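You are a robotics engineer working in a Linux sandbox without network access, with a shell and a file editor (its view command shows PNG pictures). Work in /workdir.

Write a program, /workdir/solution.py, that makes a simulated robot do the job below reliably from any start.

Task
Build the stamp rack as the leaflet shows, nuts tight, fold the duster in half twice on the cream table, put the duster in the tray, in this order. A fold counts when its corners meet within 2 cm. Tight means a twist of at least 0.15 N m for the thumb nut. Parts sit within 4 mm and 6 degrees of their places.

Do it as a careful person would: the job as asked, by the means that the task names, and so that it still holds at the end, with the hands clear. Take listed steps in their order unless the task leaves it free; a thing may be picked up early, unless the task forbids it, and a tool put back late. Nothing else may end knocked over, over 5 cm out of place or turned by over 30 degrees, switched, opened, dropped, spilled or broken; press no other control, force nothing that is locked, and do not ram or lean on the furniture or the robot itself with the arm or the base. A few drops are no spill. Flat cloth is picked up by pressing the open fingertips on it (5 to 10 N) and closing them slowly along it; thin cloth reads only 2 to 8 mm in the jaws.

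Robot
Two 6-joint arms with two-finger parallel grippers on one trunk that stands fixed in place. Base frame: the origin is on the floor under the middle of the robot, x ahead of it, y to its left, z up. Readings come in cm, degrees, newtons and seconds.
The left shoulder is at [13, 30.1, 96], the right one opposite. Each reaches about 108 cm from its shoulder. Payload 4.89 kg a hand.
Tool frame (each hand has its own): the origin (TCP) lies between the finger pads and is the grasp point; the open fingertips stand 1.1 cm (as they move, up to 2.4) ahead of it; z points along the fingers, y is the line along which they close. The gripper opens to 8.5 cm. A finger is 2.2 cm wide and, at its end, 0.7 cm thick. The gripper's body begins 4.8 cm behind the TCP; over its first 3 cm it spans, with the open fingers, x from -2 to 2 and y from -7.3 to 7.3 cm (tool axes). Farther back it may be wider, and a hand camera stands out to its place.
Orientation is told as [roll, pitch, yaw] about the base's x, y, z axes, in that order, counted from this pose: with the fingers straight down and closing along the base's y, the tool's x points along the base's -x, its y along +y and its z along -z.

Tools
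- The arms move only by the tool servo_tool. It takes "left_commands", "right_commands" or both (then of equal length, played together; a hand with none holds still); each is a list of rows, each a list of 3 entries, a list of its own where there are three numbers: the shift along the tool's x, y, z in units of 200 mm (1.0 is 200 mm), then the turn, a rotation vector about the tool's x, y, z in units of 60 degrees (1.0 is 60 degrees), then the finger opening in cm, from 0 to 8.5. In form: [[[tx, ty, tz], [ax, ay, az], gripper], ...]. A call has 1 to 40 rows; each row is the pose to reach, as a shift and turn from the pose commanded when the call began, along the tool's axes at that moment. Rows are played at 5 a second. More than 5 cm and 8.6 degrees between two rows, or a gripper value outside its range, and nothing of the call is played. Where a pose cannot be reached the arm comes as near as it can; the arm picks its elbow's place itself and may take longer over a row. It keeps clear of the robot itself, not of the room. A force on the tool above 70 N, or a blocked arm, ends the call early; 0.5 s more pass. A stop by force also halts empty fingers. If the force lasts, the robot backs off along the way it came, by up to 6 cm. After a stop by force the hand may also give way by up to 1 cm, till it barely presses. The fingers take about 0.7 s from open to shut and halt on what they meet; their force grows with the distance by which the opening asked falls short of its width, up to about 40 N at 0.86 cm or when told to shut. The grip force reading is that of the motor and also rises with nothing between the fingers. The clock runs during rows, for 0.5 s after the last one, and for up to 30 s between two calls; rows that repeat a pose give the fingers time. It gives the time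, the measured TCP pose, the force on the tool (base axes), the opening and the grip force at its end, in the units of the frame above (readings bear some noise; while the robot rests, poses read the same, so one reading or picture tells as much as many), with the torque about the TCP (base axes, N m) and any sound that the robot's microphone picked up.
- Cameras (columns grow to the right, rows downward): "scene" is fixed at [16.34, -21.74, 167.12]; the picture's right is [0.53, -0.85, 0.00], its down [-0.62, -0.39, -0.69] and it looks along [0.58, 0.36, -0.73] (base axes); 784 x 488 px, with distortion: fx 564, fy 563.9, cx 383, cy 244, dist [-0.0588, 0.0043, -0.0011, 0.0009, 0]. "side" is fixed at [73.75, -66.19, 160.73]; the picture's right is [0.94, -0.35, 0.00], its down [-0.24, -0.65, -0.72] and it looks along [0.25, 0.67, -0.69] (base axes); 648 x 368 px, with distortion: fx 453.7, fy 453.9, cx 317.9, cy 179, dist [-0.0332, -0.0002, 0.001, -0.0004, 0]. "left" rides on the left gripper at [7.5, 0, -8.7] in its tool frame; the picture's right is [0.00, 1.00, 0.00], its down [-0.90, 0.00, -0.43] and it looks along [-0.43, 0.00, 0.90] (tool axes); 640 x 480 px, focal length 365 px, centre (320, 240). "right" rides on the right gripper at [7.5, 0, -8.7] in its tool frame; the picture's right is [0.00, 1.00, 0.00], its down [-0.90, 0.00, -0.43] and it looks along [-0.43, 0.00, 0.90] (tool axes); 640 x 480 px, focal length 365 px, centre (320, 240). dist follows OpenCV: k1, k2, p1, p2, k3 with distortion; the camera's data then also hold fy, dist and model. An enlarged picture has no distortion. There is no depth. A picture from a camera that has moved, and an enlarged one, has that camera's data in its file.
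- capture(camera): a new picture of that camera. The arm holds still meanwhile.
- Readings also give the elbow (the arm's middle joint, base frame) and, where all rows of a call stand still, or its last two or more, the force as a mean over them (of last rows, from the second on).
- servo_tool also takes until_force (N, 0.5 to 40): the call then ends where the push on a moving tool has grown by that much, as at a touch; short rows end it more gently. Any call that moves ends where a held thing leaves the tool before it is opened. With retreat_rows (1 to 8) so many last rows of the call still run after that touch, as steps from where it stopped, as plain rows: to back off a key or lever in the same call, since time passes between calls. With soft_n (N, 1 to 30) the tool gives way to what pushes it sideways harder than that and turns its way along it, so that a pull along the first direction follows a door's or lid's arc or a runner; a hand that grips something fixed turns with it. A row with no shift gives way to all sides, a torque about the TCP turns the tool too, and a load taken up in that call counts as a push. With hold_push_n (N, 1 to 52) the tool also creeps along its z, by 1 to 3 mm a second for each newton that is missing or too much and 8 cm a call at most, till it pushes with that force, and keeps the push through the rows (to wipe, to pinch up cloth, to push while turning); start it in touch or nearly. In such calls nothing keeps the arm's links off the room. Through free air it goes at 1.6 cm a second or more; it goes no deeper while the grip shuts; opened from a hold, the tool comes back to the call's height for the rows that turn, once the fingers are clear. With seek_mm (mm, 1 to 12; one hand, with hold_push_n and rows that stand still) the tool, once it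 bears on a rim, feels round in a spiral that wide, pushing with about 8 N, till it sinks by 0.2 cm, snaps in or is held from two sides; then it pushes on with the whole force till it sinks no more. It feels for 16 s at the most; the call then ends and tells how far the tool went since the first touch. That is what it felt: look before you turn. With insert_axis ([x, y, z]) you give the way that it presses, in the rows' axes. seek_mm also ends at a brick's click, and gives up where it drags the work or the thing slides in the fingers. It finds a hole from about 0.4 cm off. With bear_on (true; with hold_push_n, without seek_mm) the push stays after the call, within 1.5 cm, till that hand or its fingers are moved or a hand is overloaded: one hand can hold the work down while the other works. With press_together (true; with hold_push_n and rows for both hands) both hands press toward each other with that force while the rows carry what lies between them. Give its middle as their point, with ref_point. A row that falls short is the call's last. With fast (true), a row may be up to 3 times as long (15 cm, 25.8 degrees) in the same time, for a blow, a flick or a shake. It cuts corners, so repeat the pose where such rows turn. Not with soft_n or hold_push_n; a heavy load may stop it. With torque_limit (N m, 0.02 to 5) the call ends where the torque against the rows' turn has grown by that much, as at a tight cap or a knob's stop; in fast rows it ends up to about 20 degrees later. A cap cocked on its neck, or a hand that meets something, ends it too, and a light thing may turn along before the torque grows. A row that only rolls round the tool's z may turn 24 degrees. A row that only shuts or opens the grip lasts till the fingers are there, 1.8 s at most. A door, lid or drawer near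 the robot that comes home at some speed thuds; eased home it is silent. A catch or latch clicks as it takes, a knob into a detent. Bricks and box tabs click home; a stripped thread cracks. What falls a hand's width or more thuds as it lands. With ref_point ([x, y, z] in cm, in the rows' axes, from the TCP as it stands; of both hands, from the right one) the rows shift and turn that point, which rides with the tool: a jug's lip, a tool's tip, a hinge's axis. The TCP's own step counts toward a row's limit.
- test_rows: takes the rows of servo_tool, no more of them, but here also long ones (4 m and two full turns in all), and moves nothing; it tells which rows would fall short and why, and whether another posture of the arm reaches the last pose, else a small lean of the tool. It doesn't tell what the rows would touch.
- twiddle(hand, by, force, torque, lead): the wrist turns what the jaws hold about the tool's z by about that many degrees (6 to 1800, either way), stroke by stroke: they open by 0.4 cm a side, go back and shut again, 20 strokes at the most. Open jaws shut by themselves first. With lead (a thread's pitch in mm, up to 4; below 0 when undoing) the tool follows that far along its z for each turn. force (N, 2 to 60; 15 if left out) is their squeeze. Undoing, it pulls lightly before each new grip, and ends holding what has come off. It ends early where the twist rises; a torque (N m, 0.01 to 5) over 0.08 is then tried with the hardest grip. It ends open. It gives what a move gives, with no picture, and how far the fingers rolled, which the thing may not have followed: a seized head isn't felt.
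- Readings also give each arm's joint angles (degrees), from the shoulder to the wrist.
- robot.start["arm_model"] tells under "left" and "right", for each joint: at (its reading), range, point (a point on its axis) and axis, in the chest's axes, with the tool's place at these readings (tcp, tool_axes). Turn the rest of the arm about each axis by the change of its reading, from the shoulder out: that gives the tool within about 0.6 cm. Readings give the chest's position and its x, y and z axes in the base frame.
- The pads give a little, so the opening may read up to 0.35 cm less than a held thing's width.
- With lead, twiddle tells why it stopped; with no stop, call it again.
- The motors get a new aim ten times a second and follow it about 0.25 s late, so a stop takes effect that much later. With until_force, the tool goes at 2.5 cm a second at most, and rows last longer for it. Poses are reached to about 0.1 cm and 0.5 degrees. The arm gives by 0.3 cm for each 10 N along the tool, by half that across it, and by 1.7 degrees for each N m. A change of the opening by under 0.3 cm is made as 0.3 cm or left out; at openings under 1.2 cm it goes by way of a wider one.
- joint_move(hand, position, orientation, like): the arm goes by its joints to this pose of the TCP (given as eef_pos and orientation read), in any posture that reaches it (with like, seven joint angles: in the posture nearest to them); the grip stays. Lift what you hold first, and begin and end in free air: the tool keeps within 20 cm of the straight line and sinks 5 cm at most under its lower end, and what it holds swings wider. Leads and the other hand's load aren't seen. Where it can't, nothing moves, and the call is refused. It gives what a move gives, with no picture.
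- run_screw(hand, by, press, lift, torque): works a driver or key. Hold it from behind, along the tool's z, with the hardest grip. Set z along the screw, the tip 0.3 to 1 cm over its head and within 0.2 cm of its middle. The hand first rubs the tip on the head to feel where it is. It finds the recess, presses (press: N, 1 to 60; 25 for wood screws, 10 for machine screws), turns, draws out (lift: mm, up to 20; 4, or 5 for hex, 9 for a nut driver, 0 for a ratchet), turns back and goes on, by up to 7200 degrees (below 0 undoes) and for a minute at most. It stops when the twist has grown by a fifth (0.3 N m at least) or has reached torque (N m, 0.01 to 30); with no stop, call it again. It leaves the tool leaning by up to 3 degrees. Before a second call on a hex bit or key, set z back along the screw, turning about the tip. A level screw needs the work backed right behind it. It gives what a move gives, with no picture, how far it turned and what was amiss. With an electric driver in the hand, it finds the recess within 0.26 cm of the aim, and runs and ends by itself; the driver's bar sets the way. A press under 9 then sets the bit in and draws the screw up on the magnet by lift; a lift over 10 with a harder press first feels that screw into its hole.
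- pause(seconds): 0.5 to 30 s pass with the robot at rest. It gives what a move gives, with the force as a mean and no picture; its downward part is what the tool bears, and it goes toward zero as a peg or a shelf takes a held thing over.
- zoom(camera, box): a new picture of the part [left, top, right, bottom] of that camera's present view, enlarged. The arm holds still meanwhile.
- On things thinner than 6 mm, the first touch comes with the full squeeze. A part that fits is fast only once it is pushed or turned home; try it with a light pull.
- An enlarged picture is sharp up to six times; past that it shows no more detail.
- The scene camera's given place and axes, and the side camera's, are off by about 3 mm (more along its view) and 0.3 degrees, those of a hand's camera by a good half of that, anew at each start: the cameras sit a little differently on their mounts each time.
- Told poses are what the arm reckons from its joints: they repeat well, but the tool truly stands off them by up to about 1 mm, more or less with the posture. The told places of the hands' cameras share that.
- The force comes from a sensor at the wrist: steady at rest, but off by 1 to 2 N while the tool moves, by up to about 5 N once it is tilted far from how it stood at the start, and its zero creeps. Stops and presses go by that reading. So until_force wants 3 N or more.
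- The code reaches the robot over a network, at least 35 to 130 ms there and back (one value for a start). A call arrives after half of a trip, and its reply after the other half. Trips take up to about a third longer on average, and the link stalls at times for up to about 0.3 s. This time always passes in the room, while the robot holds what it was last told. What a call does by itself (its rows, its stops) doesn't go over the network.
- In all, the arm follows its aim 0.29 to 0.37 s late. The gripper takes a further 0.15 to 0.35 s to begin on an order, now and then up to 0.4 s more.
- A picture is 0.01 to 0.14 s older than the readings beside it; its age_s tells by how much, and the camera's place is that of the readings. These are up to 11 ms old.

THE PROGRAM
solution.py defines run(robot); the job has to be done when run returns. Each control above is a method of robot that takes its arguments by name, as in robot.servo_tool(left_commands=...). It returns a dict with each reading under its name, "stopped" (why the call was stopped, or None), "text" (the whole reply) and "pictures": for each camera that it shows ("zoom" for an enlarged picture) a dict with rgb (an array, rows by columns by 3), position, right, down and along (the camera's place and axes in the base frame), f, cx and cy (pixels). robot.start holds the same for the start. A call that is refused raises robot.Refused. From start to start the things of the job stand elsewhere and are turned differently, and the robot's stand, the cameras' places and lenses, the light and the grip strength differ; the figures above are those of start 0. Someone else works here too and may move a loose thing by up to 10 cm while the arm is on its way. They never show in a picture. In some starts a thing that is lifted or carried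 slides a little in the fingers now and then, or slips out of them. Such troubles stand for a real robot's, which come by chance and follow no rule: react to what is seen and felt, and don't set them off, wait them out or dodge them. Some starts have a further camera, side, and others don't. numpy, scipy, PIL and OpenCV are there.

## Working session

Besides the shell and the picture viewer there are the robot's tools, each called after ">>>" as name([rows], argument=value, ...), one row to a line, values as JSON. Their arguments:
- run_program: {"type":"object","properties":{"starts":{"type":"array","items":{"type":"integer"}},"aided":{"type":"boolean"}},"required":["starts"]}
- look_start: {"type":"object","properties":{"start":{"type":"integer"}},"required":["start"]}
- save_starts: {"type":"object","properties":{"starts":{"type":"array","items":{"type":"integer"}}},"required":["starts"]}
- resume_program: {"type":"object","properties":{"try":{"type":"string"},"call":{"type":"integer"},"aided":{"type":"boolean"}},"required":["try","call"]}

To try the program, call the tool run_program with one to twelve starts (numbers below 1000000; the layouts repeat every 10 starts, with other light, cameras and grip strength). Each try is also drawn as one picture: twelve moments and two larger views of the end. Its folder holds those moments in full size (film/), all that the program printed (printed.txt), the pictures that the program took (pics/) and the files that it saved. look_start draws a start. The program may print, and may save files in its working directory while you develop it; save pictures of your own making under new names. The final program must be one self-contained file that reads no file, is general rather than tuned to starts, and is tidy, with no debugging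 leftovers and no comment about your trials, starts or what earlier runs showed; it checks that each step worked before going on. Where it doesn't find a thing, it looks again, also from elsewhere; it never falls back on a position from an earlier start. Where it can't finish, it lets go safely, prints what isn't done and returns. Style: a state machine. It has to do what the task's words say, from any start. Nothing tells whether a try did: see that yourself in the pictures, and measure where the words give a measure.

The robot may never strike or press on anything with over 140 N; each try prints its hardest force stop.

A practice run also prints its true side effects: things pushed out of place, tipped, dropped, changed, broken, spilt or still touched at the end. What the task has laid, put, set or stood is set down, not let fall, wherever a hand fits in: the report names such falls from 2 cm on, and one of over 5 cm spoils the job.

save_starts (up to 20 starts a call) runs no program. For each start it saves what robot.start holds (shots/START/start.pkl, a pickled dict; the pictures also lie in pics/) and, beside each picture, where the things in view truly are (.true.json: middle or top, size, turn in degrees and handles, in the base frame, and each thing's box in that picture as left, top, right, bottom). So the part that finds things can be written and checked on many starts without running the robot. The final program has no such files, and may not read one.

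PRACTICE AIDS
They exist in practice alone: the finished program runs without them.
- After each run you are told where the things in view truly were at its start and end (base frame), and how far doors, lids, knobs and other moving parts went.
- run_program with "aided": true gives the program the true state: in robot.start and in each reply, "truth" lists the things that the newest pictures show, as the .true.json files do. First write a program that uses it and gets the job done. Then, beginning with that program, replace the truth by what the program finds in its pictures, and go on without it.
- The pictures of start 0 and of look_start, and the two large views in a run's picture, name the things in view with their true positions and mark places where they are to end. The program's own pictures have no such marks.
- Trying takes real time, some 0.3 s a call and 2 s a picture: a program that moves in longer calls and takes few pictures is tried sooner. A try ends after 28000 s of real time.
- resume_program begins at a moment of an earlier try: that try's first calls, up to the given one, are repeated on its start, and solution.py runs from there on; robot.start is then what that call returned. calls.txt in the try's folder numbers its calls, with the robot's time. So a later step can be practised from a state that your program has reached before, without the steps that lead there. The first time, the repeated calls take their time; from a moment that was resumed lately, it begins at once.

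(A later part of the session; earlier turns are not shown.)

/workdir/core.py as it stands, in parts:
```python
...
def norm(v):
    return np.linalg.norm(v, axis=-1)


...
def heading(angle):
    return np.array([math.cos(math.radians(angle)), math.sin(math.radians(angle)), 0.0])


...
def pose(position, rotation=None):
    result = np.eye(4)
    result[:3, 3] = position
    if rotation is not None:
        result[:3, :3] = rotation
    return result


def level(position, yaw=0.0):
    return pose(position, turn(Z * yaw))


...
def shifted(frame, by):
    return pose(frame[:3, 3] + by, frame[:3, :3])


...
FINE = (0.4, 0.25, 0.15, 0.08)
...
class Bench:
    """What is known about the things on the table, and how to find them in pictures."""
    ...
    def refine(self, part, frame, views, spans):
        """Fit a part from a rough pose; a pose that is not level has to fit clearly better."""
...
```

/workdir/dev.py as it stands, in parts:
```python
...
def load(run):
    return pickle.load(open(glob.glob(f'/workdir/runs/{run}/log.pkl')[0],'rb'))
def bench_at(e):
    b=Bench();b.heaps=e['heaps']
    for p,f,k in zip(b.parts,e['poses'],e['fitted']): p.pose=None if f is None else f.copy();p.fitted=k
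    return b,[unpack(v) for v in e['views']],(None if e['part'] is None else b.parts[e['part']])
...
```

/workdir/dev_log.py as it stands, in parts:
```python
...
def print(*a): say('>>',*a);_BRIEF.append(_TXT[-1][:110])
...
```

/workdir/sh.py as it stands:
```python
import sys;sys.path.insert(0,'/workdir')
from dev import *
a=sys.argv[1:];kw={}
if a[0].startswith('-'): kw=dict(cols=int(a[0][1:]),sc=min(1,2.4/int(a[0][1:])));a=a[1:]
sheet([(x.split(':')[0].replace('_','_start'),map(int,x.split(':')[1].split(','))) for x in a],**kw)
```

>>> run_program(starts=[30,31,32,33,34,35,36,37,38,39], aided=true)

```text
start 30: the program ran to its end; ended at 124 s after 92 calls; force stops 0; side effects: sr comb is still touched; picture: runs/011_start30/film.png
truly, at the start (base frame, cm): stamp rack base middle [90.6, 48.0, 75.1], turned -90.0 degrees; small ink pad middle [90.5, 68.0, 74.8], turned -90.0 degrees; rack post middle [81.5, 69.0, 80.0], turned -90.0 degrees; rack post middle [81.5, 51.0, 80.0], turned -90.0 degrees; slotted bar middle [67.5, 60.0, 76.9], turned -90.0 degrees; round stamp middle [80.5, 60.0, 78.5], turned -90.0 degrees; round stamp middle [73.7, 43.9, 76.9], turned -76.0 degrees; round stamp middle [80.5, 64.6, 78.5], turned -90.0 degrees; thumb nut middle [83.6, 73.4, 74.7], turned -115.0 degrees; thumb nut middle [62.2, 51.2, 74.7], turned -169.0 degrees; stamp knob middle [87.6, 62.7, 75.1], turned -34.0 degrees; stamp knob middle [74.0, 60.0, 76.7], turned 90.0 degrees; stamp knob middle [76.1, 52.8, 76.7], turned -120.0 degrees; duster middle [82.4, 24.0, 75.9], its own corners [[76.5, 17.2, 74.1], [73.1, 26.1, 75.0], [86.7, 27.1, 74.1], [90.4, 15.4, 74.1]], 32% lying open; cream table top [98.5, 29.0, 74.0], turned -90.0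 degrees; duster tray top [82.2, -10.0, 74.4], turned -65.0 degrees
truly, at the end (base frame, cm): stamp rack base middle [90.3, 48.2, 75.1], turned -90.0 degrees; small ink pad middle [90.3, 48.2, 76.4], turned -90.0 degrees; rack post middle [90.4, 57.0, 80.2], turned -90.0 degrees; rack post middle [90.3, 39.4, 80.2], turned -90.0 degrees; slotted bar middle [90.4, 48.8, 98.9], turned -91.0 degrees; round stamp middle [80.5, 60.0, 78.5], turned -90.0 degrees; round stamp middle [73.7, 43.9, 76.9], turned -76.0 degrees; round stamp middle [80.5, 64.6, 78.5], turned -90.0 degrees; thumb nut middle [83.6, 73.4, 74.7], turned -115.0 degrees; thumb nut middle [62.2, 51.2, 74.7], turned -169.0 degrees; stamp knob middle [87.6, 62.7, 75.1], turned -34.0 degrees; stamp knob middle [74.0, 60.0, 76.7], turned 90.0 degrees; stamp knob middle [76.1, 52.8, 76.7], turned -120.0 degrees; duster middle [82.4, 24.0, 75.9], its own corners [[76.5, 17.2, 74.1], [73.1, 26.1, 75.0], [86.7, 27.1, 74.1], [90.4, 15.4, 74.1]], 32% lying open; cream table top [98.5, 29.0, 74.0], turned -90.0 degrees; duster tray top [82.2, -10.0, 74.4], turned -65.0 degrees
[89 121s] >> assemble: the bar has shifted in the fingers
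[90 122s] >> regroup: there is no room to put the bar down
[91 123s] >> regroup: there is no room to put the bar down
[92 124s] >> regroup: there is no room to put the bar down
[92 124s] >> END real 136 pics 29

start 31: the program ran to its end; ended at 471 s after 308 calls; force stops 0; side effects: sr nut1 is still touched; picture: runs/011_start31/film.png
truly, at the start (base frame, cm): stamp rack base middle [95.4, 47.2, 75.1], turned -90.0 degrees; small ink pad middle [97.6, 66.0, 74.8], turned -70.0 degrees; rack post middle [86.5, 64.0, 80.0], turned -90.0 degrees; rack post middle [86.5, 46.0, 80.0], turned -90.0 degrees; slotted bar middle [72.5, 55.0, 76.9], turned -90.0 degrees; round stamp middle [85.5, 55.0, 78.5], turned -90.0 degrees; round stamp middle [78.8, 63.8, 78.5], turned 44.0 degrees; round stamp middle [85.5, 59.6, 78.5], turned -90.0 degrees; thumb nut middle [74.1, 39.8, 74.7], turned 69.0 degrees; thumb nut middle [85.4, 39.1, 74.7], turned -43.0 degrees; stamp knob middle [97.0, 71.3, 75.1], turned 21.0 degrees; stamp knob middle [79.0, 55.0, 76.7], turned 90.0 degrees; stamp knob middle [65.2, 52.0, 75.1], turned -142.0 degrees; duster middle [83.2, 11.2, 75.8], its own corners [[77.2, 2.1, 74.1], [75.4, 13.2, 75.9], [88.6, 15.6, 74.1], [93.4, 7.1, 74.4]], 29% lying open; cream table top [103.5, 24.0, 74.0], turned -90.0 degrees; duster tray top [81.7, -15.4, 74.4], turned -84.0 degrees
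truly, at the end (base frame, cm): stamp rack base middle [93.3, 44.8, 75.1], turned -88.0 degrees; small ink pad middle [93.2, 44.8, 76.4], turned 92.0 degrees; rack post middle [93.0, 53.6, 80.2], turned -88.0 degrees; rack post middle [93.6, 36.0, 80.2], turned -90.0 degrees; slotted bar middle [93.0, 44.8, 84.7], turned -88.0 degrees; round stamp middle [85.4, 55.0, 78.5], turned -90.0 degrees; round stamp middle [78.7, 63.8, 78.5], turned 44.0 degrees; round stamp middle [85.4, 59.6, 78.5], turned -90.0 degrees; thumb nut middle [93.6, 36.0, 85.7], turned -26.0 degrees; thumb nut middle [94.0, 53.3, 90.5], turned -136.0 degrees; stamp knob middle [97.0, 71.3, 75.1], turned 21.0 degrees; stamp knob middle [78.9, 55.0, 76.7], turned 90.0 degrees; stamp knob middle [65.2, 52.0, 75.1], turned -142.0 degrees; duster middle [83.2, 11.2, 75.8], its own corners [[77.2, 2.1, 74.1], [75.4, 13.2, 75.9], [88.6, 15.6, 74.1], [93.4, 7.1, 74.4]], 29% lying open; cream table top [103.5, 24.0, 74.0], turned -90.0 degrees; duster tray top [81.7, -15.4, 74.4], turned -84.0 degrees
[202 320s] >> assemble: the post is not where it should be
[228 356s] >> assemble: the nut slipped out of the fingers
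[281 432s] >> assemble: the post is not where it should be
[308 471s] >> assemble: the post is not where it should be
[308 471s] >> END real 468 pics 86

start 32: the program ran to its end; ended at 686 s after 452 calls; force stops 0; side effects: sr grip2 is still touched; picture: runs/011_start32/film.png
truly, at the start (base frame, cm): stamp rack base middle [94.9, 41.6, 75.1], turned -91.0 degrees; small ink pad middle [89.6, 62.4, 74.8], turned -101.0 degrees; rack post middle [81.5, 64.0, 80.0], turned -90.0 degrees; rack post middle [81.5, 46.0, 80.0], turned -90.0 degrees; slotted bar middle [67.5, 55.0, 76.9], turned -90.0 degrees; round stamp middle [80.5, 55.0, 78.5], turned -90.0 degrees; round stamp middle [86.8, 53.0, 75.4], turned -180.0 degrees; round stamp middle [80.5, 59.6, 78.5], turned -90.0 degrees; thumb nut middle [71.3, 68.7, 75.2], turned 179.0 degrees; thumb nut middle [88.4, 72.0, 74.7], turned -73.0 degrees; stamp knob middle [76.8, 43.4, 76.7], turned 3.0 degrees; stamp knob middle [74.0, 55.0, 76.7], turned 90.0 degrees; stamp knob middle [60.2, 53.9, 75.1], turned 81.0 degrees; duster middle [86.0, 9.7, 76.0], its own corners [[78.9, 2.6, 74.1], [79.4, 14.1, 76.5], [92.1, 12.5, 74.1], [92.6, 1.4, 74.2]], 29% lying open; cream table top [98.5, 24.0, 74.0], turned -90.0 degrees; duster tray top [77.7, -13.9, 74.4], turned -51.0 degrees
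truly, at the end (base frame, cm): stamp rack base middle [94.6, 41.7, 75.1], turned -90.0 degrees; small ink pad middle [94.6, 41.8, 76.4], turned -90.0 degrees; rack post middle [94.6, 50.6, 80.2], turned -93.0 degrees; rack post middle [94.6, 32.9, 80.2], turned -92.0 degrees; slotted bar middle [94.4, 41.8, 84.7], turned -90.0 degrees; round stamp middle [94.5, 46.7, 83.2], turned -87.0 degrees; round stamp middle [94.6, 41.8, 83.2], turned -91.0 degrees; round stamp middle [94.7, 36.8, 83.2], turned -87.0 degrees; thumb nut middle [94.6, 50.6, 85.7], turned 145.0 degrees; thumb nut middle [94.6, 32.9, 85.7], turned -147.0 degrees; stamp knob middle [94.5, 46.7, 86.4], turned 78.0 degrees; stamp knob middle [74.0, 55.0, 76.7], turned 90.0 degrees; stamp knob middle [94.8, 46.6, 91.2], turned -41.0 degrees; duster middle [86.0, 9.7, 76.0], its own corners [[78.9, 2.6, 74.1], [79.4, 14.1, 76.5], [92.1, 12.5, 74.1], [92.6, 1.4, 74.2]], 29% lying open; cream table top [98.5, 24.0, 74.0], turned -90.0 degrees; duster tray top [77.7, -13.9, 74.4], turned -51.0 degrees
[19 21s] >> assemble: the pad is no longer where it was
[375 583s] >> assemble: the left hand stopped on its way (fell short)
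[398 610s] >> assemble: the red stamp is not where it should be
[425 648s] >> assemble: the red stamp is not where it should be
[452 686s] >> assemble: the red stamp is not where it should be
[452 686s] >> END real 690 pics 125

start 33: the program ran to its end; ended at 667 s after 436 calls; force stops 0; side effects: none; picture: runs/011_start33/film.png
truly, at the start (base frame, cm): stamp rack base middle [98.6, 39.3, 75.1], turned -97.0 degrees; small ink pad middle [95.9, 57.0, 74.8], turned -95.0 degrees; rack post middle [86.5, 59.0, 80.0], turned -90.0 degrees; rack post middle [86.5, 41.0, 80.0], turned -90.0 degrees; slotted bar middle [72.5, 50.0, 76.9], turned -90.0 degrees; round stamp middle [85.5, 50.0, 78.5], turned -90.0 degrees; round stamp middle [75.9, 35.8, 76.9], turned -66.0 degrees; round stamp middle [85.5, 54.6, 78.5], turned -90.0 degrees; thumb nut middle [88.6, 34.5, 74.7], turned 10.0 degrees; thumb nut middle [79.2, 63.9, 75.2], turned -6.0 degrees; stamp knob middle [82.5, 31.0, 75.1], turned 129.0 degrees; stamp knob middle [79.0, 50.0, 76.7], turned 90.0 degrees; stamp knob middle [94.5, 63.5, 75.1], turned 15.0 degrees; duster middle [92.5, 12.8, 75.7], its own corners [[87.4, 2.7, 74.1], [84.5, 14.2, 76.2], [95.0, 18.3, 74.1], [104.7, 8.1, 74.5]], 36% lying open; cream table top [103.5, 19.0, 74.0], turned -90.0 degrees; duster tray top [85.1, -16.9, 74.4], turned -79.0 degrees
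truly, at the end (base frame, cm): stamp rack base middle [94.1, 39.1, 75.1], turned -94.0 degrees; small ink pad middle [94.1, 39.1, 76.4], turned -94.0 degrees; rack post middle [94.7, 47.9, 80.2], turned -96.0 degrees; rack post middle [93.5, 30.4, 80.2], turned -95.0 degrees; slotted bar middle [93.9, 39.2, 84.7], turned -93.0 degrees; round stamp middle [94.5, 44.0, 83.2], turned -93.0 degrees; round stamp middle [94.2, 39.1, 83.2], turned -72.0 degrees; round stamp middle [93.9, 34.1, 83.2], turned -91.0 degrees; thumb nut middle [93.5, 30.4, 85.7], turned -10.0 degrees; thumb nut middle [94.7, 47.9, 85.7], turned -21.0 degrees; stamp knob middle [94.2, 39.1, 86.4], turned -144.0 degrees; stamp knob middle [94.5, 44.0, 86.4], turned 163.0 degrees; stamp knob middle [93.9, 34.1, 86.4], turned 87.0 degrees; duster middle [92.5, 12.8, 75.7], its own corners [[87.4, 2.7, 74.1], [84.5, 14.2, 76.2], [95.0, 18.3, 74.1], [104.7, 8.1, 74.5]], 36% lying open; cream table top [103.5, 19.0, 74.0], turned -90.0 degrees; duster tray top [85.1, -16.9, 74.4], turned -79.0 degrees
[23 22s] >> place_base: the nut is no longer where it was
[436 667s] >> END real 681 pics 116

start 34: the program ran to its end; ended at 909 s after 600 calls; force stops 0; side effects: none; picture: runs/011_start34/film.png
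truly, at the start (base frame, cm): stamp rack base middle [95.8, 41.4, 75.1], turned -93.0 degrees; small ink pad middle [98.2, 61.9, 74.8], turned -83.0 degrees; rack post middle [86.5, 59.0, 80.0], turned -90.0 degrees; rack post middle [86.5, 41.0, 80.0], turned -90.0 degrees; slotted bar middle [72.5, 50.0, 76.9], turned -90.0 degrees; round stamp middle [85.5, 50.0, 78.5], turned -90.0 degrees; round stamp middle [99.4, 65.4, 76.4], turned 156.0 degrees; round stamp middle [85.5, 54.6, 78.5], turned -90.0 degrees; thumb nut middle [82.4, 41.0, 76.3], turned 107.0 degrees; thumb nut middle [64.9, 44.5, 74.7], turned -92.0 degrees; stamp knob middle [87.4, 36.5, 75.1], turned -120.0 degrees; stamp knob middle [79.0, 50.0, 76.7], turned 90.0 degrees; stamp knob middle [72.8, 29.5, 75.2], turned -137.0 degrees; duster middle [86.4, 9.7, 75.6], its own corners [[81.6, 0.6, 74.1], [77.9, 10.7, 74.1], [91.4, 14.9, 74.1], [97.9, 7.7, 74.4]], 33% lying open; cream table top [103.5, 19.0, 74.0], turned -90.0 degrees; duster tray top [86.6, -19.5, 74.4], turned -107.0 degrees
truly, at the end (base frame, cm): stamp rack base middle [93.5, 43.4, 75.1], turned -91.0 degrees; small ink pad middle [93.6, 43.4, 76.4], turned 89.0 degrees; rack post middle [93.6, 52.2, 80.2], turned -93.0 degrees; rack post middle [93.4, 34.6, 80.2], turned -93.0 degrees; slotted bar middle [93.3, 43.4, 84.7], turned -91.0 degrees; round stamp middle [93.7, 48.4, 83.2], turned -88.0 degrees; round stamp middle [93.5, 43.5, 83.2], turned -89.0 degrees; round stamp middle [93.5, 38.4, 83.2], turned -93.0 degrees; thumb nut middle [93.7, 52.2, 85.7], turned 78.0 degrees; thumb nut middle [93.4, 34.6, 85.7], turned -124.0 degrees; stamp knob middle [93.7, 48.4, 86.4], turned 59.0 degrees; stamp knob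 middle [93.5, 43.5, 86.4], turned 165.0 degrees; stamp knob middle [93.5, 38.4, 86.4], turned -180.0 degrees; duster middle [86.4, 9.7, 75.6], its own corners [[81.6, 0.6, 74.1], [77.9, 10.7, 74.1], [91.4, 14.9, 74.1], [97.9, 7.7, 74.4]], 33% lying open; cream table top [103.5, 19.0, 74.0], turned -90.0 degrees; duster tray top [86.6, -19.5, 74.4], turned -107.0 degrees
[101 146s] >> assemble: the pad does not go into the base
[557 850s] >> assemble: the knob does not go on
[600 909s] >> END real 896 pics 135

start 35: the program ran to its end; ended at 753 s after 466 calls; force stops 0; side effects: none; picture: runs/011_start35/film.png
truly, at the start (base frame, cm): stamp rack base middle [91.3, 39.4, 75.1], turned -89.0 degrees; small ink pad middle [92.0, 58.9, 74.8], turned -76.0 degrees; rack post middle [81.5, 59.0, 80.0], turned -90.0 degrees; rack post middle [81.5, 41.0, 80.0], turned -90.0 degrees; slotted bar middle [67.5, 50.0, 76.9], turned -90.0 degrees; round stamp middle [80.5, 50.0, 78.5], turned -90.0 degrees; round stamp middle [85.2, 36.6, 75.6], turned -54.0 degrees; round stamp middle [80.5, 54.6, 78.5], turned -90.0 degrees; thumb nut middle [73.3, 64.3, 74.7], turned 36.0 degrees; thumb nut middle [95.7, 61.8, 74.7], turned -127.0 degrees; stamp knob middle [74.6, 31.4, 75.1], turned 179.0 degrees; stamp knob middle [74.0, 50.0, 76.7], turned 90.0 degrees; stamp knob middle [90.6, 52.9, 75.1], turned 164.0 degrees; duster middle [81.3, 7.0, 75.7], its own corners [[70.6, 1.3, 74.1], [73.6, 13.3, 75.0], [87.1, 8.0, 74.1], [81.7, -0.1, 76.6]], 34% lying open; cream table top [98.5, 19.0, 74.0], turned -90.0 degrees; duster tray top [78.1, -20.2, 74.4], turned -84.0 degrees
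truly, at the end (base frame, cm): stamp rack base middle [90.9, 39.6, 75.1], turned -88.0 degrees; small ink pad middle [90.9, 39.6, 76.4], turned -88.0 degrees; rack post middle [90.6, 48.4, 80.2], turned -90.0 degrees; rack post middle [91.2, 30.9, 80.2], turned -90.0 degrees; slotted bar middle [90.7, 39.6, 84.7], turned -88.0 degrees; round stamp middle [90.7, 44.6, 83.2], turned -85.0 degrees; round stamp middle [90.7, 39.6, 83.2], turned -87.0 degrees; round stamp middle [91.0, 34.7, 83.2], turned -86.0 degrees; thumb nut middle [91.2, 30.9, 85.7], turned -69.0 degrees; thumb nut middle [90.6, 48.4, 85.7], turned -153.0 degrees; stamp knob middle [90.7, 44.6, 86.4], turned -90.0 degrees; stamp knob middle [90.7, 39.6, 86.4], turned 167.0 degrees; stamp knob middle [91.0, 34.7, 86.4], turned -148.0 degrees; duster middle [81.3, 7.0, 75.7], its own corners [[70.6, 1.3, 74.1], [73.6, 13.3, 75.0], [87.1, 8.0, 74.1], [81.7, -0.1, 76.6]], 34% lying open; cream table top [98.5, 19.0, 74.0], turned -90.0 degrees; duster tray top [78.1, -20.2, 74.4], turned -84.0 degrees
[466 753s] >> END real 743 pics 116

start 36: the program ran to its end; ended at 631 s after 410 calls; force stops 0; side effects: none; picture: runs/011_start36/film.png
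truly, at the start (base frame, cm): stamp rack base middle [92.4, 40.3, 75.1], turned -77.0 degrees; small ink pad middle [91.9, 64.5, 74.8], turned -65.0 degrees; rack post middle [81.5, 64.0, 80.0], turned -90.0 degrees; rack post middle [81.5, 46.0, 80.0], turned -90.0 degrees; slotted bar middle [67.5, 55.0, 76.9], turned -90.0 degrees; round stamp middle [80.5, 55.0, 78.5], turned -90.0 degrees; round stamp middle [69.5, 72.3, 76.9], turned 36.0 degrees; round stamp middle [80.5, 59.6, 78.5], turned -90.0 degrees; thumb nut middle [75.0, 64.5, 76.3], turned 90.0 degrees; thumb nut middle [77.7, 35.4, 74.7], turned -25.0 degrees; stamp knob middle [76.5, 72.7, 75.1], turned 9.0 degrees; stamp knob middle [74.0, 55.0, 76.7], turned 90.0 degrees; stamp knob middle [90.6, 69.9, 75.2], turned -154.0 degrees; duster middle [83.9, 16.7, 75.8], its own corners [[79.1, 6.0, 74.1], [74.8, 15.0, 74.7], [89.9, 22.7, 74.1], [93.0, 15.7, 74.1]], 31% lying open; cream table top [98.5, 24.0, 74.0], turned -90.0 degrees; duster tray top [78.1, -15.1, 74.4], turned -103.0 degrees
truly, at the end (base frame, cm): stamp rack base middle [92.2, 40.4, 75.1], turned -79.0 degrees; small ink pad middle [92.2, 40.4, 76.4], turned -79.0 degrees; rack post middle [90.5, 49.0, 80.2], turned -81.0 degrees; rack post middle [93.9, 31.8, 80.2], turned -80.0 degrees; slotted bar middle [91.9, 40.4, 84.7], turned -79.0 degrees; round stamp middle [90.9, 45.4, 83.2], turned -74.0 degrees; round stamp middle [91.8, 40.5, 83.2], turned -78.0 degrees; round stamp middle [92.8, 35.5, 83.2], turned -74.0 degrees; thumb nut middle [90.5, 49.0, 85.7], turned 72.0 degrees; thumb nut middle [93.9, 31.8, 85.7], turned -25.0 degrees; stamp knob middle [90.9, 45.4, 86.4], turned -98.0 degrees; stamp knob middle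 [91.8, 40.5, 86.4], turned -2.0 degrees; stamp knob middle [92.8, 35.5, 86.4], turned -72.0 degrees; duster middle [83.9, 16.7, 75.8], its own corners [[79.1, 6.0, 74.1], [74.8, 15.0, 74.7], [89.9, 22.7, 74.1], [93.0, 15.7, 74.1]], 31% lying open; cream table top [98.5, 24.0, 74.0], turned -90.0 degrees; duster tray top [78.1, -15.1, 74.4], turned -103.0 degrees
[410 631s] >> END real 667 pics 100

start 37: the program ran to its end; ended at 698 s after 449 calls; force stops 0; side effects: sr grip2 is still touched; picture: runs/011_start37/film.png
truly, at the start (base frame, cm): stamp rack base middle [91.1, 51.8, 75.1], turned -93.0 degrees; small ink pad middle [90.8, 69.1, 74.8], turned -94.0 degrees; rack post middle [81.5, 69.0, 80.0], turned -90.0 degrees; rack post middle [81.5, 51.0, 80.0], turned -90.0 degrees; slotted bar middle [67.5, 60.0, 76.9], turned -90.0 degrees; round stamp middle [80.5, 60.0, 78.5], turned -90.0 degrees; round stamp middle [61.3, 59.9, 76.9], turned 66.0 degrees; round stamp middle [80.5, 64.6, 78.5], turned -90.0 degrees; thumb nut middle [93.1, 76.1, 74.7], turned 141.0 degrees; thumb nut middle [82.5, 54.9, 76.3], turned 74.0 degrees; stamp knob middle [78.8, 43.3, 75.1], turned 36.0 degrees; stamp knob middle [74.0, 60.0, 76.7], turned 90.0 degrees; stamp knob middle [77.8, 77.2, 75.1], turned -104.0 degrees; duster middle [85.2, 24.9, 75.8], its own corners [[79.4, 17.8, 74.1], [76.5, 26.5, 74.6], [91.5, 30.0, 74.1], [90.5, 14.0, 74.1]], 33% lying open; cream table top [98.5, 29.0, 74.0], turned -90.0 degrees; duster tray top [80.0, -9.5, 74.4], turned -87.0 degrees
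truly, at the end (base frame, cm): stamp rack base middle [90.5, 52.2, 75.1], turned -95.0 degrees; small ink pad middle [90.5, 52.2, 76.4], turned -95.0 degrees; rack post middle [91.3, 60.9, 80.2], turned -97.0 degrees; rack post middle [89.8, 43.4, 80.2], turned -96.0 degrees; slotted bar middle [90.3, 52.3, 84.7], turned -95.0 degrees; round stamp middle [90.8, 57.3, 83.2], turned -90.0 degrees; round stamp middle [90.5, 52.3, 83.2], turned -96.0 degrees; round stamp middle [90.1, 47.3, 83.2], turned -90.0 degrees; thumb nut middle [91.3, 60.9, 85.7], turned 103.0 degrees; thumb nut middle [89.8, 43.4, 85.7], turned 78.0 degrees; stamp knob middle [90.8, 57.3, 86.4], turned 108.0 degrees; stamp knob middle [77.0, 39.5, 75.1], turned 147.0 degrees; stamp knob middle [91.2, 56.9, 91.2], turned 40.0 degrees; duster middle [85.2, 24.9, 75.8], its own corners [[79.4, 17.8, 74.1], [76.5, 26.5, 74.6], [91.5, 30.0, 74.1], [90.5, 14.0, 74.1]], 33% lying open; cream table top [98.5, 29.0, 74.0], turned -90.0 degrees; duster tray top [80.0, -9.5, 74.4], turned -87.0 degrees
[121 162s] >> assemble: the nut did not meet the stud
[224 349s] >> assemble: the nut slipped out of the fingers
[372 596s] >> assemble: the left hand stopped on its way (fell short)
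[395 623s] >> assemble: the red stamp is not where it should be
[422 661s] >> assemble: the red stamp is not where it should be
[449 698s] >> assemble: the red stamp is not where it should be
[449 698s] >> END real 722 pics 127

start 38: the program ran to its end; ended at 669 s after 438 calls; force stops 0; side effects: sr grip0 is still touched; picture: runs/011_start38/film.png
truly, at the start (base frame, cm): stamp rack base middle [94.6, 53.1, 75.1], turned -90.0 degrees; small ink pad middle [90.1, 70.1, 74.8], turned -88.0 degrees; rack post middle [81.5, 74.0, 80.0], turned -90.0 degrees; rack post middle [81.5, 56.0, 80.0], turned -90.0 degrees; slotted bar middle [67.5, 65.0, 76.9], turned -90.0 degrees; round stamp middle [80.5, 65.0, 78.5], turned -90.0 degrees; round stamp middle [76.0, 50.6, 76.9], turned -86.0 degrees; round stamp middle [80.5, 69.6, 78.5], turned -90.0 degrees; thumb nut middle [91.9, 79.8, 74.7], turned -64.0 degrees; thumb nut middle [60.9, 66.4, 74.7], turned 48.0 degrees; stamp knob middle [68.1, 79.3, 75.1], turned 76.0 degrees; stamp knob middle [74.0, 65.0, 76.7], turned 90.0 degrees; stamp knob middle [84.4, 82.6, 75.1], turned -4.0 degrees; duster middle [78.7, 22.1, 76.0], its own corners [[72.4, 18.0, 74.1], [71.4, 27.4, 75.8], [83.4, 24.0, 74.1], [86.2, 13.7, 74.1]], 31% lying open; cream table top [98.5, 34.0, 74.0], turned -90.0 degrees; duster tray top [76.2, -5.1, 74.4], turned -70.0 degrees
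truly, at the end (base frame, cm): stamp rack base middle [91.3, 53.6, 75.1], turned -91.0 degrees; small ink pad middle [91.2, 53.7, 76.4], turned -91.0 degrees; rack post middle [91.4, 62.4, 80.2], turned -93.0 degrees; rack post middle [91.1, 44.9, 80.2], turned -93.0 degrees; slotted bar middle [91.0, 53.7, 84.7], turned -91.0 degrees; round stamp middle [91.4, 58.6, 83.2], turned -88.0 degrees; round stamp middle [91.2, 53.7, 83.2], turned -72.0 degrees; round stamp middle [91.1, 48.7, 83.2], turned -87.0 degrees; thumb nut middle [91.4, 62.4, 85.7], turned -64.0 degrees; thumb nut middle [91.1, 44.9, 85.7], turned 6.0 degrees; stamp knob middle [91.4, 58.5, 91.3], turned -134.0 degrees; stamp knob middle [91.4, 58.6, 86.4], turned 149.0 degrees; stamp knob middle [84.4, 82.6, 75.1], turned -4.0 degrees; duster middle [78.7, 22.1, 76.0], its own corners [[72.4, 18.0, 74.1], [71.4, 27.4, 75.8], [83.4, 24.0, 74.1], [86.2, 13.7, 74.1]], 31% lying open; cream table top [98.5, 34.0, 74.0], turned -90.0 degrees; duster tray top [76.2, -5.1, 74.4], turned -70.0 degrees
[222 344s] >> assemble: the nut is no longer where it was
[361 566s] >> assemble: the left hand stopped on its way (fell short)
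[384 595s] >> assemble: the red stamp is not where it should be
[411 632s] >> assemble: the red stamp is not where it should be
[438 669s] >> assemble: the red stamp is not where it should be
[438 669s] >> END real 683 pics 124

start 39: the program ran to its end; ended at 912 s after 618 calls; force stops 0; side effects: none; picture: runs/011_start39/film.png
truly, at the start (base frame, cm): stamp rack base middle [93.0, 42.6, 75.1], turned -104.0 degrees; small ink pad middle [90.2, 64.2, 74.8], turned -74.0 degrees; rack post middle [81.5, 64.0, 80.0], turned -90.0 degrees; rack post middle [81.5, 46.0, 80.0], turned -90.0 degrees; slotted bar middle [67.5, 55.0, 76.9], turned -90.0 degrees; round stamp middle [80.5, 55.0, 78.5], turned -90.0 degrees; round stamp middle [74.0, 39.4, 76.9], turned 53.0 degrees; round stamp middle [80.5, 59.6, 78.5], turned -90.0 degrees; thumb nut middle [77.6, 65.6, 76.3], turned 49.0 degrees; thumb nut middle [88.7, 73.3, 74.7], turned 46.0 degrees; stamp knob middle [81.2, 37.2, 75.1], turned 55.0 degrees; stamp knob middle [74.0, 55.0, 76.7], turned 90.0 degrees; stamp knob middle [99.5, 67.4, 75.1], turned -52.0 degrees; duster middle [86.3, 14.2, 75.4], its own corners [[81.3, 7.6, 74.1], [78.2, 16.0, 76.4], [91.8, 19.6, 74.1], [96.5, 11.1, 74.1]], 32% lying open; cream table top [98.5, 24.0, 74.0], turned -90.0 degrees; duster tray top [81.6, -14.4, 74.4], turned -73.0 degrees
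truly, at the end (base frame, cm): stamp rack base middle [91.7, 43.3, 75.1], turned -99.0 degrees; small ink pad middle [91.6, 43.3, 76.4], turned -99.0 degrees; rack post middle [93.1, 52.0, 80.2], turned -101.0 degrees; rack post middle [90.3, 34.6, 80.2], turned -101.0 degrees; slotted bar middle [91.5, 43.3, 84.7], turned -99.0 degrees; round stamp middle [92.6, 48.2, 83.2], turned -96.0 degrees; round stamp middle [91.7, 43.2, 83.2], turned -95.0 degrees; round stamp middle [90.9, 38.3, 83.2], turned -96.0 degrees; thumb nut middle [90.3, 34.6, 85.7], turned 18.0 degrees; thumb nut middle [93.1, 52.0, 85.7], turned -59.0 degrees; stamp knob middle [92.6, 48.2, 86.4], turned 136.0 degrees; stamp knob middle [91.7, 43.2, 86.4], turned 157.0 degrees; stamp knob middle [90.9, 38.3, 86.4], turned -1.0 degrees; duster middle [86.3, 14.2, 75.4], its own corners [[81.3, 7.6, 74.1], [78.2, 16.0, 76.4], [91.8, 19.6, 74.1], [96.5, 11.1, 74.1]], 32% lying open; cream table top [98.5, 24.0, 74.0], turned -90.0 degrees; duster tray top [81.6, -14.4, 74.4], turned -73.0 degrees
[209 268s] >> assemble: the nut does not go on
[312 443s] >> assemble: the post is not where it should be
[339 480s] >> assemble: the post is not where it should be
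[362 514s] >> assemble: the fingers did not get the nut squarely
[618 912s] >> END real 911 pics 138
```

```bash
cd /workdir; for s in 30:89 31:202 32:375 37:121 34:101 34:557 39:209; do n=${s#*:}; r=${s%:*}; echo "== $s"; grep -B7 -m1 "^\[$n .*>>" runs/011_start$r/log.txt | grep -v "hover\|confirm" | cut -c1-130; done
```

```text
== 30:89
[85 116s] grip bar 4.00 [ 0.04 -0.04 -0.03] [ 0.1  0.2 -0.5]
[86 116s] hold bar 0.67/83 [ 0.02  0.02 -0.  ]
[86 116s] #17 taken bar [67.53 60.09 76.91] err [0.03 0.09 0.01] tilt 0/0 yaw 0.1
[89 121s] watch bar 0.23/88 [ 0.03 -0.02  0.99] [ 0.   -3.13  0.  ]
[89 121s] #18 held bar [90.38 48.13 90.04] err [-0.02 -0.67  3.04] tilt 0/37 yaw 0.6
[89 121s] >> assemble: the bar has shifted in the fingers
== 31:202
[197 316s] grip nut 2.46 [ 0.01 -0.07  0.01] [0.6 0.2 0.8]
[198 316s] hold nut 0.75/24 [-0.  0. -0.]
[198 316s] #34 taken nut [85.34 39.02 74.7 ] err [-0.06 -0.08  0.  ] tilt 0/0
[201 320s] watch nut 0.49/24 [ 0.03  0.01 -0.01] [0.   0.21 0.  ]
[201 320s] #35 held nut [93.85 53.38 90.51] err [-0.05 -0.02 -0.09] tilt 0/1
[202 320s] sight post 0.11/17 [-0.21  0.07  0.  ]
[202 320s] #36 lost post [93.54 53.42 80.2 ] err [ 0.54 -0.18 -0.  ] tilt 0/0 yaw 0.1
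[202 320s] >> assemble: the post is not where it should be
== 32:375
[365 566s] watch knob 0.72/34 [ 0.01  0.01 -0.01] [ 0.    0.23 -0.  ]
[365 566s] #70 held knob [94.74 46.67 91.25] err [ 0.04  0.07 -0.05] tilt 0/0
[366 566s] sight red stamp 0.57/58 [-0.    0.02  0.  ]
[366 566s] #71 sight red stamp [94.57 46.69 83.2 ] err [ 0.07 -0.01  0.  ] tilt 0/0 yaw -3.0
[372 574s] peck knob [0. 0. 0.] 0.11/0.80 [-0.01 -0.  ]
[373 579s] !! heard: snap
[373 579s] press knob 27 -0.89 True
[375 583s] >> assemble: the left hand stopped on its way (fell short)
== 37:121
[114 154s] grip nut 2.39 [-0.03  0.04 -0.04] [-0.3  0.3  0.6]
[115 154s] hold nut 0.09/23 [-0.05  0.02  0.  ]
[115 154s] #25 taken nut [82.76 54.76 76.3 ] err [ 0.26 -0.14  0.  ] tilt 0/0
[118 158s] watch nut 0.56/22 [ 0.17 -0.    0.78] [-0.   0.9  0. ]
[118 158s] #26 held nut [90.23 43.03 89.69] err [ 0.13 -0.07 -0.81] tilt 1/0
[119 158s] sight post 0.53/17 [-0.46  0.06  0.  ]
[119 158s] #27 sight post [89.88 43.18 80.2 ] err [-0.42 -0.02 -0.  ] tilt 0/0 yaw -1.9
[121 162s] >> assemble: the nut did not meet the stud
== 34:101
[81 116s] watch pad 0.61/60 [ 0.05 -0.02 -0.09] [ 0.    0.82 -0.  ]
[81 116s] #14 held pad [93.98 42.92 81.17] err [0.08 0.12 0.07] tilt 1/7 yaw -2.0
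[82 116s] sight base 0.47/33 [ 0.02 -0.04  0.  ]
[82 116s] #15 sight base [93.96 42.88 75.1 ] err [-0.04  0.18  0.  ] tilt 0/0 yaw 0.0
[87 125s] corner pad rim -0.11 h 0.36 [-0.1  0.8  0.2] 0.40
[93 134s] corner pad rim 0.06 h 0.38 [ 0.  -0.1  0.2] 0.56
[100 145s] corner pad rim 0.08 h 0.65 [0.  0.4 0.4] 0.13
[101 146s] >> assemble: the pad does not go into the base
== 34:557
[525 815s] peck knob [-0.26 -0.19  0.  ] 1.13/0.80 [-0.21 -0.18]
[532 822s] peck knob [-0.26  0.19  0.  ] 1.10/0.80 [-0.35  0.23]
[536 827s] peck knob [ 0.26 -0.19  0.  ] 1.13/0.80 [ 0.3  -0.19]
[540 832s] peck knob [0.1 0.3 0. ] 1.13/0.80 [0.1  0.33]
[547 839s] peck knob [-0.1 -0.3  0. ] 1.12/0.80 [-0.16 -0.32]
[553 845s] peck knob [-0.1  0.3  0. ] 1.11/0.80 [-0.06  0.3 ]
[556 849s] peck knob [ 0.1 -0.3  0. ] 0.94/0.80 [ 0.09 -0.22]
[557 850s] >> assemble: the knob does not go on
== 39:209
[177 232s] peck nut [-0.26 -0.19  0.  ] 0.81/0.78 [-0.28 -0.22]
[180 235s] peck nut [-0.26  0.19  0.  ] 0.81/0.78 [-0.18  0.19]
[187 243s] peck nut [ 0.26 -0.19  0.  ] 0.79/0.78 [ 0.21 -0.18]
[190 247s] peck nut [0.1 0.3 0. ] 0.81/0.78 [0.08 0.26]
[197 255s] peck nut [-0.1 -0.3  0. ] 0.78/0.78 [-0.08 -0.32]
[204 262s] peck nut [-0.1  0.3  0. ] 0.78/0.78 [-0.08  0.29]
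[208 267s] peck nut [ 0.1 -0.3  0. ] 0.82/0.78 [ 0.1  -0.33]
[209 268s] >> assemble: the nut does not go on
```

```bash
cd /workdir && grep -h "watch" runs/011_start3*/log.txt | sed 's/^[^]]*\] watch //' | sed 's/\(red\|blue\|green\) stamp/stamp/' | python3 -c "
import sys,re,collections,numpy as np
np.set_printoptions(suppress=True,precision=2,linewidth=200)
D=collections.defaultdict(list)
for l in sys.stdin:
    k=l.split()[0];v=list(map(float,re.findall(r'-?\d+\.?\d*',l)));D[k].append(v)
for k,v in D.items():
    v=np.array(v);print(k,len(v),'score',np.sort(v[:,0])[:5],'med',np.median(v,0)[[0,2,3,4,6]]);big=v[(np.abs(v[:,2:5]).max(1)>.15)|(np.abs(v[:,6])>1.5)];print(big[:,[0,2,3,4,6]])
"; grep -c "" runs/011_start3*/log.txt | tr '\n' ' '; grep -h "label blue" runs/011_start3[38]/log.txt | cut -c1-230
```

```text
pad 11 score [0.61 0.67 0.91 0.91 0.92] med [ 0.92  0.05  0.   -0.07  0.07]
[[ 0.93  0.11 -0.    0.02  2.21]]
post 20 score [0.57 0.57 0.58 0.59 0.59] med [ 0.62 -0.08  0.   -0.01 -0.46]
[[ 0.61 -0.08 -0.01  0.16 -0.53]
 [ 0.61 -0.27 -0.   -0.08 -2.  ]
 [ 0.59 -0.22 -0.02 -0.14 -1.97]
 [ 0.64 -0.19 -0.02 -0.07 -1.36]
 [ 0.6  -0.16  0.01 -0.03 -1.13]
 [ 0.63 -0.21 -0.01 -0.08 -1.51]
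 [ 0.59  0.23  0.01  0.1   1.97]]
bar 19 score [0.23 0.76 0.77 0.77 0.78] med [ 0.81  0.   -0.01  0.01  0.06]
[[ 0.23  0.03 -0.02  0.99 -3.13]
 [ 0.76  0.02  0.01  0.21 -4.22]
 [ 0.85  0.   -0.    0.15 -1.94]]
nut 24 score [0.37 0.47 0.47 0.47 0.48] med [ 0.52  0.    0.   -0.01  0.13]
[[ 0.54  0.   -0.01  0.27  0.44]
 [ 0.56  0.17 -0.    0.78  0.9 ]]
stamp 24 score [0.47 0.47 0.48 0.49 0.5 ] med [ 0.53  0.01  0.   -0.03 -0.1 ]
[]
knob 28 score [0.54 0.55 0.58 0.6  0.61] med [0.65 0.   0.   0.01 1.39]
[[ 0.67  0.01 -0.    0.09  1.71]
 [ 0.65 -0.01  0.01  0.07  1.95]
 [ 0.66  0.02 -0.01 -0.02  1.61]
 [ 0.66  0.   -0.01 -0.    1.71]
 [ 0.64  0.01  0.02 -0.    1.85]
 [ 0.71  0.   -0.01  0.02  2.06]
 [ 0.58  0.01  0.    0.01  1.92]
 [ 0.65 -0.01 -0.    0.02  1.74]
 [ 0.68  0.02  0.01  0.04  1.89]
 [ 0.63  0.1   0.02 -0.01  1.82]
 [ 0.64 -0.    0.02  0.09  2.03]]
runs/011_start30/log.txt:53 runs/011_start31/log.txt:158 runs/011_start32/log.txt:241 runs/011_start33/log.txt:238 runs/011_start34/log.txt:288 runs/011_start35/log.txt:249 runs/011_start36/log.txt:221 runs/011_start37/log.txt:241 runs/011_start38/log.txt:236 runs/011_start39/log.txt:291 [320 517s] #56 label blue stamp [75.89 35.71 76.9 ] err [-0.01 -0.09  0.  ] tilt 0/0 yaw -21.0                                         ########........######.######.######.####                                       
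[297 486s] #53 label blue stamp [75.9  50.62 76.9 ] err [-0.1   0.02  0.  ] tilt 0/0 yaw -14.5                                         #####....######.######.#####.#####.....##                                       
```

```bash
cd /workdir && export PYTHONPATH=$PYTHONPATH:/workdir && python3 sh.py 011_30:18 011_31:36 011_37:24,25,26,27 011_34:13,14 && grep -n "sight post\|lost post" runs/011_start3*/log.txt | grep '#' | awk -F'err' '{print $2}' | tr -d '[]' | awk '{printf "%s,%s ", $1,$2}'; echo; sed -n '372,377p' runs/011_start32/calls.txt | cut -c1-330
```

```text
0.01,-0.12 0.04,-0.08 -0.44,-0.04 0.54,-0.18 0.54,-0.18 0.54,-0.18 0.01,-0.06 0.02,0.01 -0.44,-0.08 0.01,0.02 0.05,-0.05 -0.01,-0.07 -0.43,-0.05 -0.42,-0.02 0.01,0.11 0.02,0.11 -0.37,0.13 0.01,0.17 -0.04,-0.12 -0.06,0.01 -0.48,0. -0.51,-0.03 0.05,0.05 0.04,-0.02 -0.39,-0.1 -0.49,-0.17 0.03,-0.08 0.05,-0.12 -0.42,-0.02 -0.42,0.01 -0.04,-0.01 -0.05,-0.03 0.,-0.06 -0.47,0.03 -0.07,0.07 -0.03,-0.07 -0.01,-0.01 -0.4,0.02 -0.35,0.03 1.69,-0.61 -0.97,-5.78 -0.44,-0. 
372 574.3 s servo_tool
373 579.2 s servo_tool
374 581.3 s servo_tool
375 583.1 s servo_tool
376 584.4 s servo_tool
377 587.6 s servo_tool
```

View /workdir/tmp/a.png

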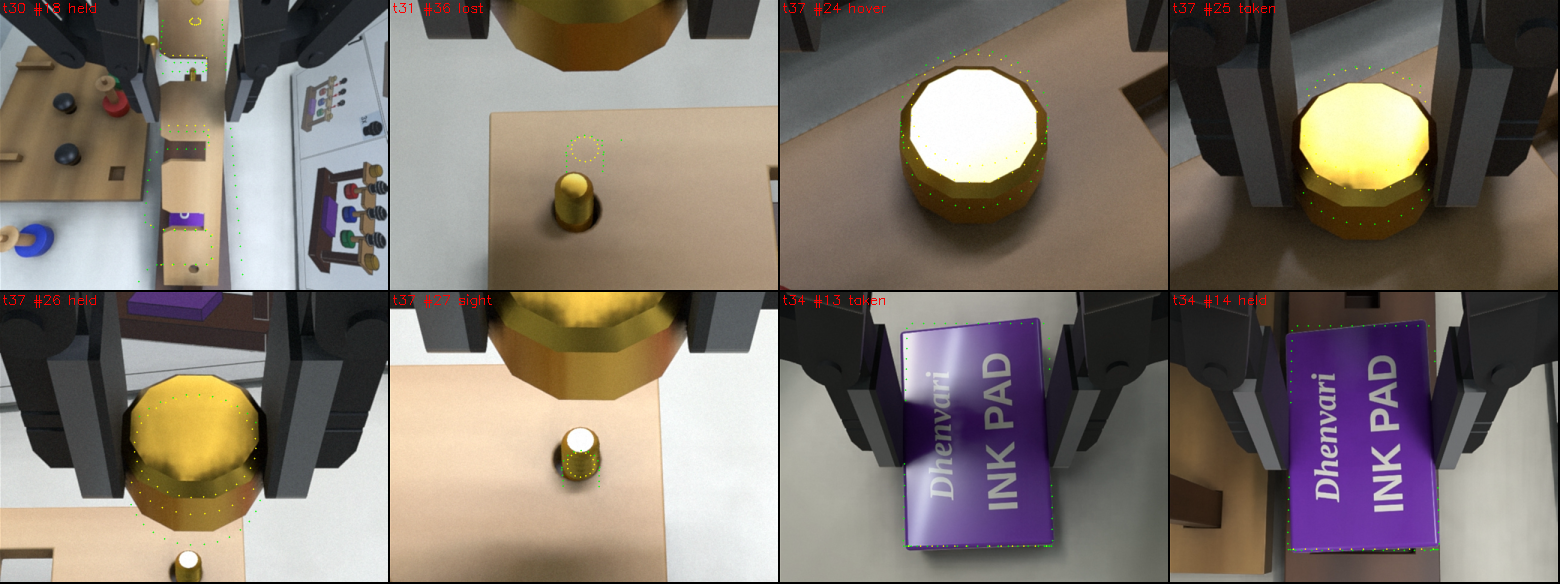

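```bash
cd /workdir && export PYTHONPATH=$PYTHONPATH:/workdir && grep -h "press knob" runs/011_start3*/log.txt | awk '{printf "%s/%s ",$5,$6}'; echo; for k in nut knob bar; do for r in runs/011_start3*; do grep "peck $k\|fitted $k" $r/log.txt | awk '/peck/{n++} /fitted/{printf "%d ",n;n=0}'; done; echo $k; done; grep -h "corner" runs/011_start3*/log.txt | awk '{printf "%s:%s ",$4,$8}'; echo; grep -h "slid " runs/011_start3*/log.txt | sed 's/.*stamp//' | awk -F']' '{printf "%s] ",$1}'; echo; grep -h "tight nut" runs/011_start3*/log.txt | sed 's/\[[^]]*\]//g' | awk '{printf "%s/%s ",$3,$8}'; echo; grep -n "knob" runs/011_start34/log.txt | grep -v "peck\|survey" | sed -n '/\[4[3-9]/p' | cut -c1-140 | tail -12
```

```text
27/-0.89 27/0.01 27/0.01 27/-0.02 27/-0.02 27/-0.03 27/-0.02 27/-0.04 27/-0.04 27/0.17 27/-0.05 27/0.00 27/0.09 27/-0.89 27/-0.87 27/-0.03 27/-0.00 27/0.03 
8 8 1 8 2 8 1 8 8 8 2 8 1 8 1 25 8 nut
1 1 1 1 1 18 1 3 1 1 3 1 1 4 1 knob
1 1 1 1 1 1 1 1 1 bar
pad:0.03 post:0.01 post:0.03 pad:0.23 post:0.09 post:0.16 pad:-0.02 post:0.07 post:0.00 pad:0.08 post:-0.01 post:-0.03 pad:0.36 pad:0.38 pad:0.65 pad:0.60 pad:0.60 pad:0.01 post:0.01 post:0.01 pad:0.00 post:0.01 post:-0.00 pad:0.00 post:1.52 post:0.11 post:0.03 pad:0.12 post:-0.01 post:-0.03 pad:0.04 post:1.66 post:0.08 post:-0.07 pad:0.00 post:0.00 post:0.01 
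 [-0.04 -0.01  1.16]  [-0.03 -0.03  1.08]  [0.07 0.04 1.09]  [ 0.   -0.01  1.05]  [-0.08 -0.05  1.1 ]  [-0.07 -0.03  1.03]  [0.08 0.02 1.04]  [0.02 0.03 1.09]  [-0.06  0.02  1.09]  [0.03 0.09 1.11]  [-0.02 -0.05  1.14]  [-0.02  0.01  1.07]  [-0.02  0.03  1.16]  [-0.07  0.02  1.07]  [-0.05 -0.02  1.15]  [-0.01  0.03  1.13]  [-0.02 -0.07  1.03]  [0.06 0.02 1.1 ]  [ 0.   -0.05  1.13]  [ 0.04 -0.    1.13]  [0.02 0.01 1.07]  [ 0.02 -0.04  1.04]  [-0.03 -0.02  1.12]  [-0.04 -0.01  1.04] 
2179/13 2178/20 2190/17 2175/28 2165/18 2163/40 2162/40 2184/28 2159/40 2185/24 2170/30 2189/12 2183/35 2177/20 2176/26 2180/15 2165/20 
238:[447 722s] grip knob 2.56 [ 0.05  0.02 -0.04] [-0.3  0.2  0.2]
239:[448 722s] hold knob 0.54/24 [-0.17 -0.01 -0.  ]
240:[448 722s] #86 taken knob [72.81 29.71 75.33] err [0.01 0.31 0.03] tilt 71/69
241:[457 737s] #87 inspect knob [72.05 29.84 75.41] err [-0.05  0.14  0.31] tilt 0/0
242:[457 737s] take knob yaw 150 slant 0 w 2.6 op 4.8 cost 3 [93.69 38.42 85.3 ]
243:[459 740s] confirm knob 0.73/46 [-0.08 -0.05  0.  ]
244:[459 740s] #88 hover knob [71.97 29.79 75.41] err [-0.13  0.09  0.31] tilt 0/0
245:[462 744s] grip knob 2.59 [ 0.02 -0.03 -0.01] [-0.7  0.2  1. ]
246:[463 744s] hold knob 0.66/35 [0.09 0.01 0.  ]
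247:[463 744s] #89 taken knob [71.88 29.77 75.41] err [-0.22  0.07  0.31] tilt 0/0
248:[466 748s] watch knob 0.66/36 [ 0.02 -0.01 -0.02] [-0.    1.61 -0.  ]
249:[466 748s] #90 held knob [93.68 38.46 91.2 ] err [-0.02 -0.04  0.3 ] tilt 0/0
```

```bash
cd /workdir && export PYTHONPATH=$PYTHONPATH:/workdir && cat > tmp/b1.py <<'EOF'
from dev import *
import collections
NAMES={'base':'stamp rack base','pad':'small ink pad','post':'rack post','bar':'slotted bar','stamp':'round stamp','nut':'thumb nut','knob':'stamp knob'}
rng=np.random.default_rng(0);R=collections.defaultdict(list)
kinds=sys.argv[1].split(',')
for run in sorted(glob.glob('runs/011_start3*')):
    for n,e in enumerate(load(run[5:])):
        if e['label'] not in('hover','fitted','taken','label'): continue
        b=Bench()
        if b.parts[e['part']].kind not in kinds: continue
        b,views,p=bench_at(e)
        T=[t for t in e['truth'] or [] if t['name']==NAMES[p.kind]]
        if not T: continue
        t=min(T,key=lambda t:norm(p.middle-t['centre']))
        if t['tilt']>1 or p.tilt>2: continue
        p.pose=level(p.pose[:3,3],p.yaw);true=shifted(p.pose,(t['centre']-p.middle)*(1,1,0))
        for k in range(4):
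            f=b.refine(p,shifted(true,0.4*heading(rng.uniform(0,90)+90*k)),views,(0.7,)+FINE)
            R[p.kind,e['label']].append((norm(f.pose[:2,3]-true[:2,3]),f.score,run[-2:]+f':{n}'))
for k,v in sorted(R.items()):
    er=np.array([x[0] for x in v]);sc=np.array([x[1] for x in v])
    print(k,len(v),'med %.2f p90 %.2f bad %d'%(np.median(er),np.percentile(er,90),(er>.22).sum()),'score min %.2f med %.2f'%(sc.min(),np.median(sc)),sorted({x[2] for x in v if x[0]>.22})[:6])
EOF
time python3 tmp/b1.py nut,knob,stamp,pad,post,bar
```

```text
('bar', 'fitted') 36 med 0.10 p90 0.14 bad 0 score min 0.86 med 0.88 []
('bar', 'hover') 40 med 0.07 p90 0.11 bad 0 score min 0.69 med 0.72 []
('bar', 'taken') 40 med 0.06 p90 0.10 bad 0 score min 0.67 med 0.68 []
('knob', 'fitted') 60 med 0.06 p90 0.20 bad 1 score min 0.56 med 0.59 ['35:78']
('knob', 'hover') 120 med 0.06 p90 0.15 bad 0 score min 0.58 med 0.74 []
('knob', 'taken') 120 med 0.08 p90 0.30 bad 23 score min 0.31 med 0.64 ['33:71', '34:80', '34:89', '35:75', '36:58', '36:64']
('nut', 'fitted') 68 med 0.09 p90 0.35 bad 23 score min 0.42 med 0.57 ['31:31', '33:38', '34:44', '34:50', '35:42', '36:28']
('nut', 'hover') 116 med 0.06 p90 0.12 bad 9 score min 0.39 med 0.70 ['34:46', '36:30', '37:24', '37:40', '39:24']
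('nut', 'taken') 112 med 0.06 p90 0.11 bad 7 score min 0.15 med 0.75 ['34:47', '36:31', '37:25', '39:25']
('pad', 'fitted') 36 med 0.11 p90 0.16 bad 0 score min 0.85 med 0.91 []
('pad', 'hover') 44 med 0.09 p90 0.15 bad 3 score min 0.62 med 0.82 ['36:1', '37:1']
('pad', 'taken') 36 med 0.06 p90 0.14 bad 0 score min 0.70 med 0.79 []
('post', 'fitted') 80 med 0.06 p90 0.11 bad 0 score min 0.76 med 0.80 []
('post', 'hover') 80 med 0.05 p90 0.10 bad 0 score min 0.58 med 0.67 []
('post', 'taken') 80 med 0.05 p90 0.12 bad 0 score min 0.46 med 0.50 []
('stamp', 'fitted') 96 med 0.07 p90 0.13 bad 8 score min 0.10 med 0.51 ['32:46', '32:59', '33:61', '34:71', '35:59', '36:41']
('stamp', 'hover') 96 med 0.06 p90 0.11 bad 1 score min 0.35 med 0.62 ['38:61']
('stamp', 'label') 96 med 0.09 p90 0.14 bad 0 score min 0.55 med 0.63 []
('stamp', 'taken') 96 med 0.06 p90 0.10 bad 1 score min 0.26 med 0.46 ['37:48']
real	0m21.359s
user	0m21.622s
sys	0m0.192s
```

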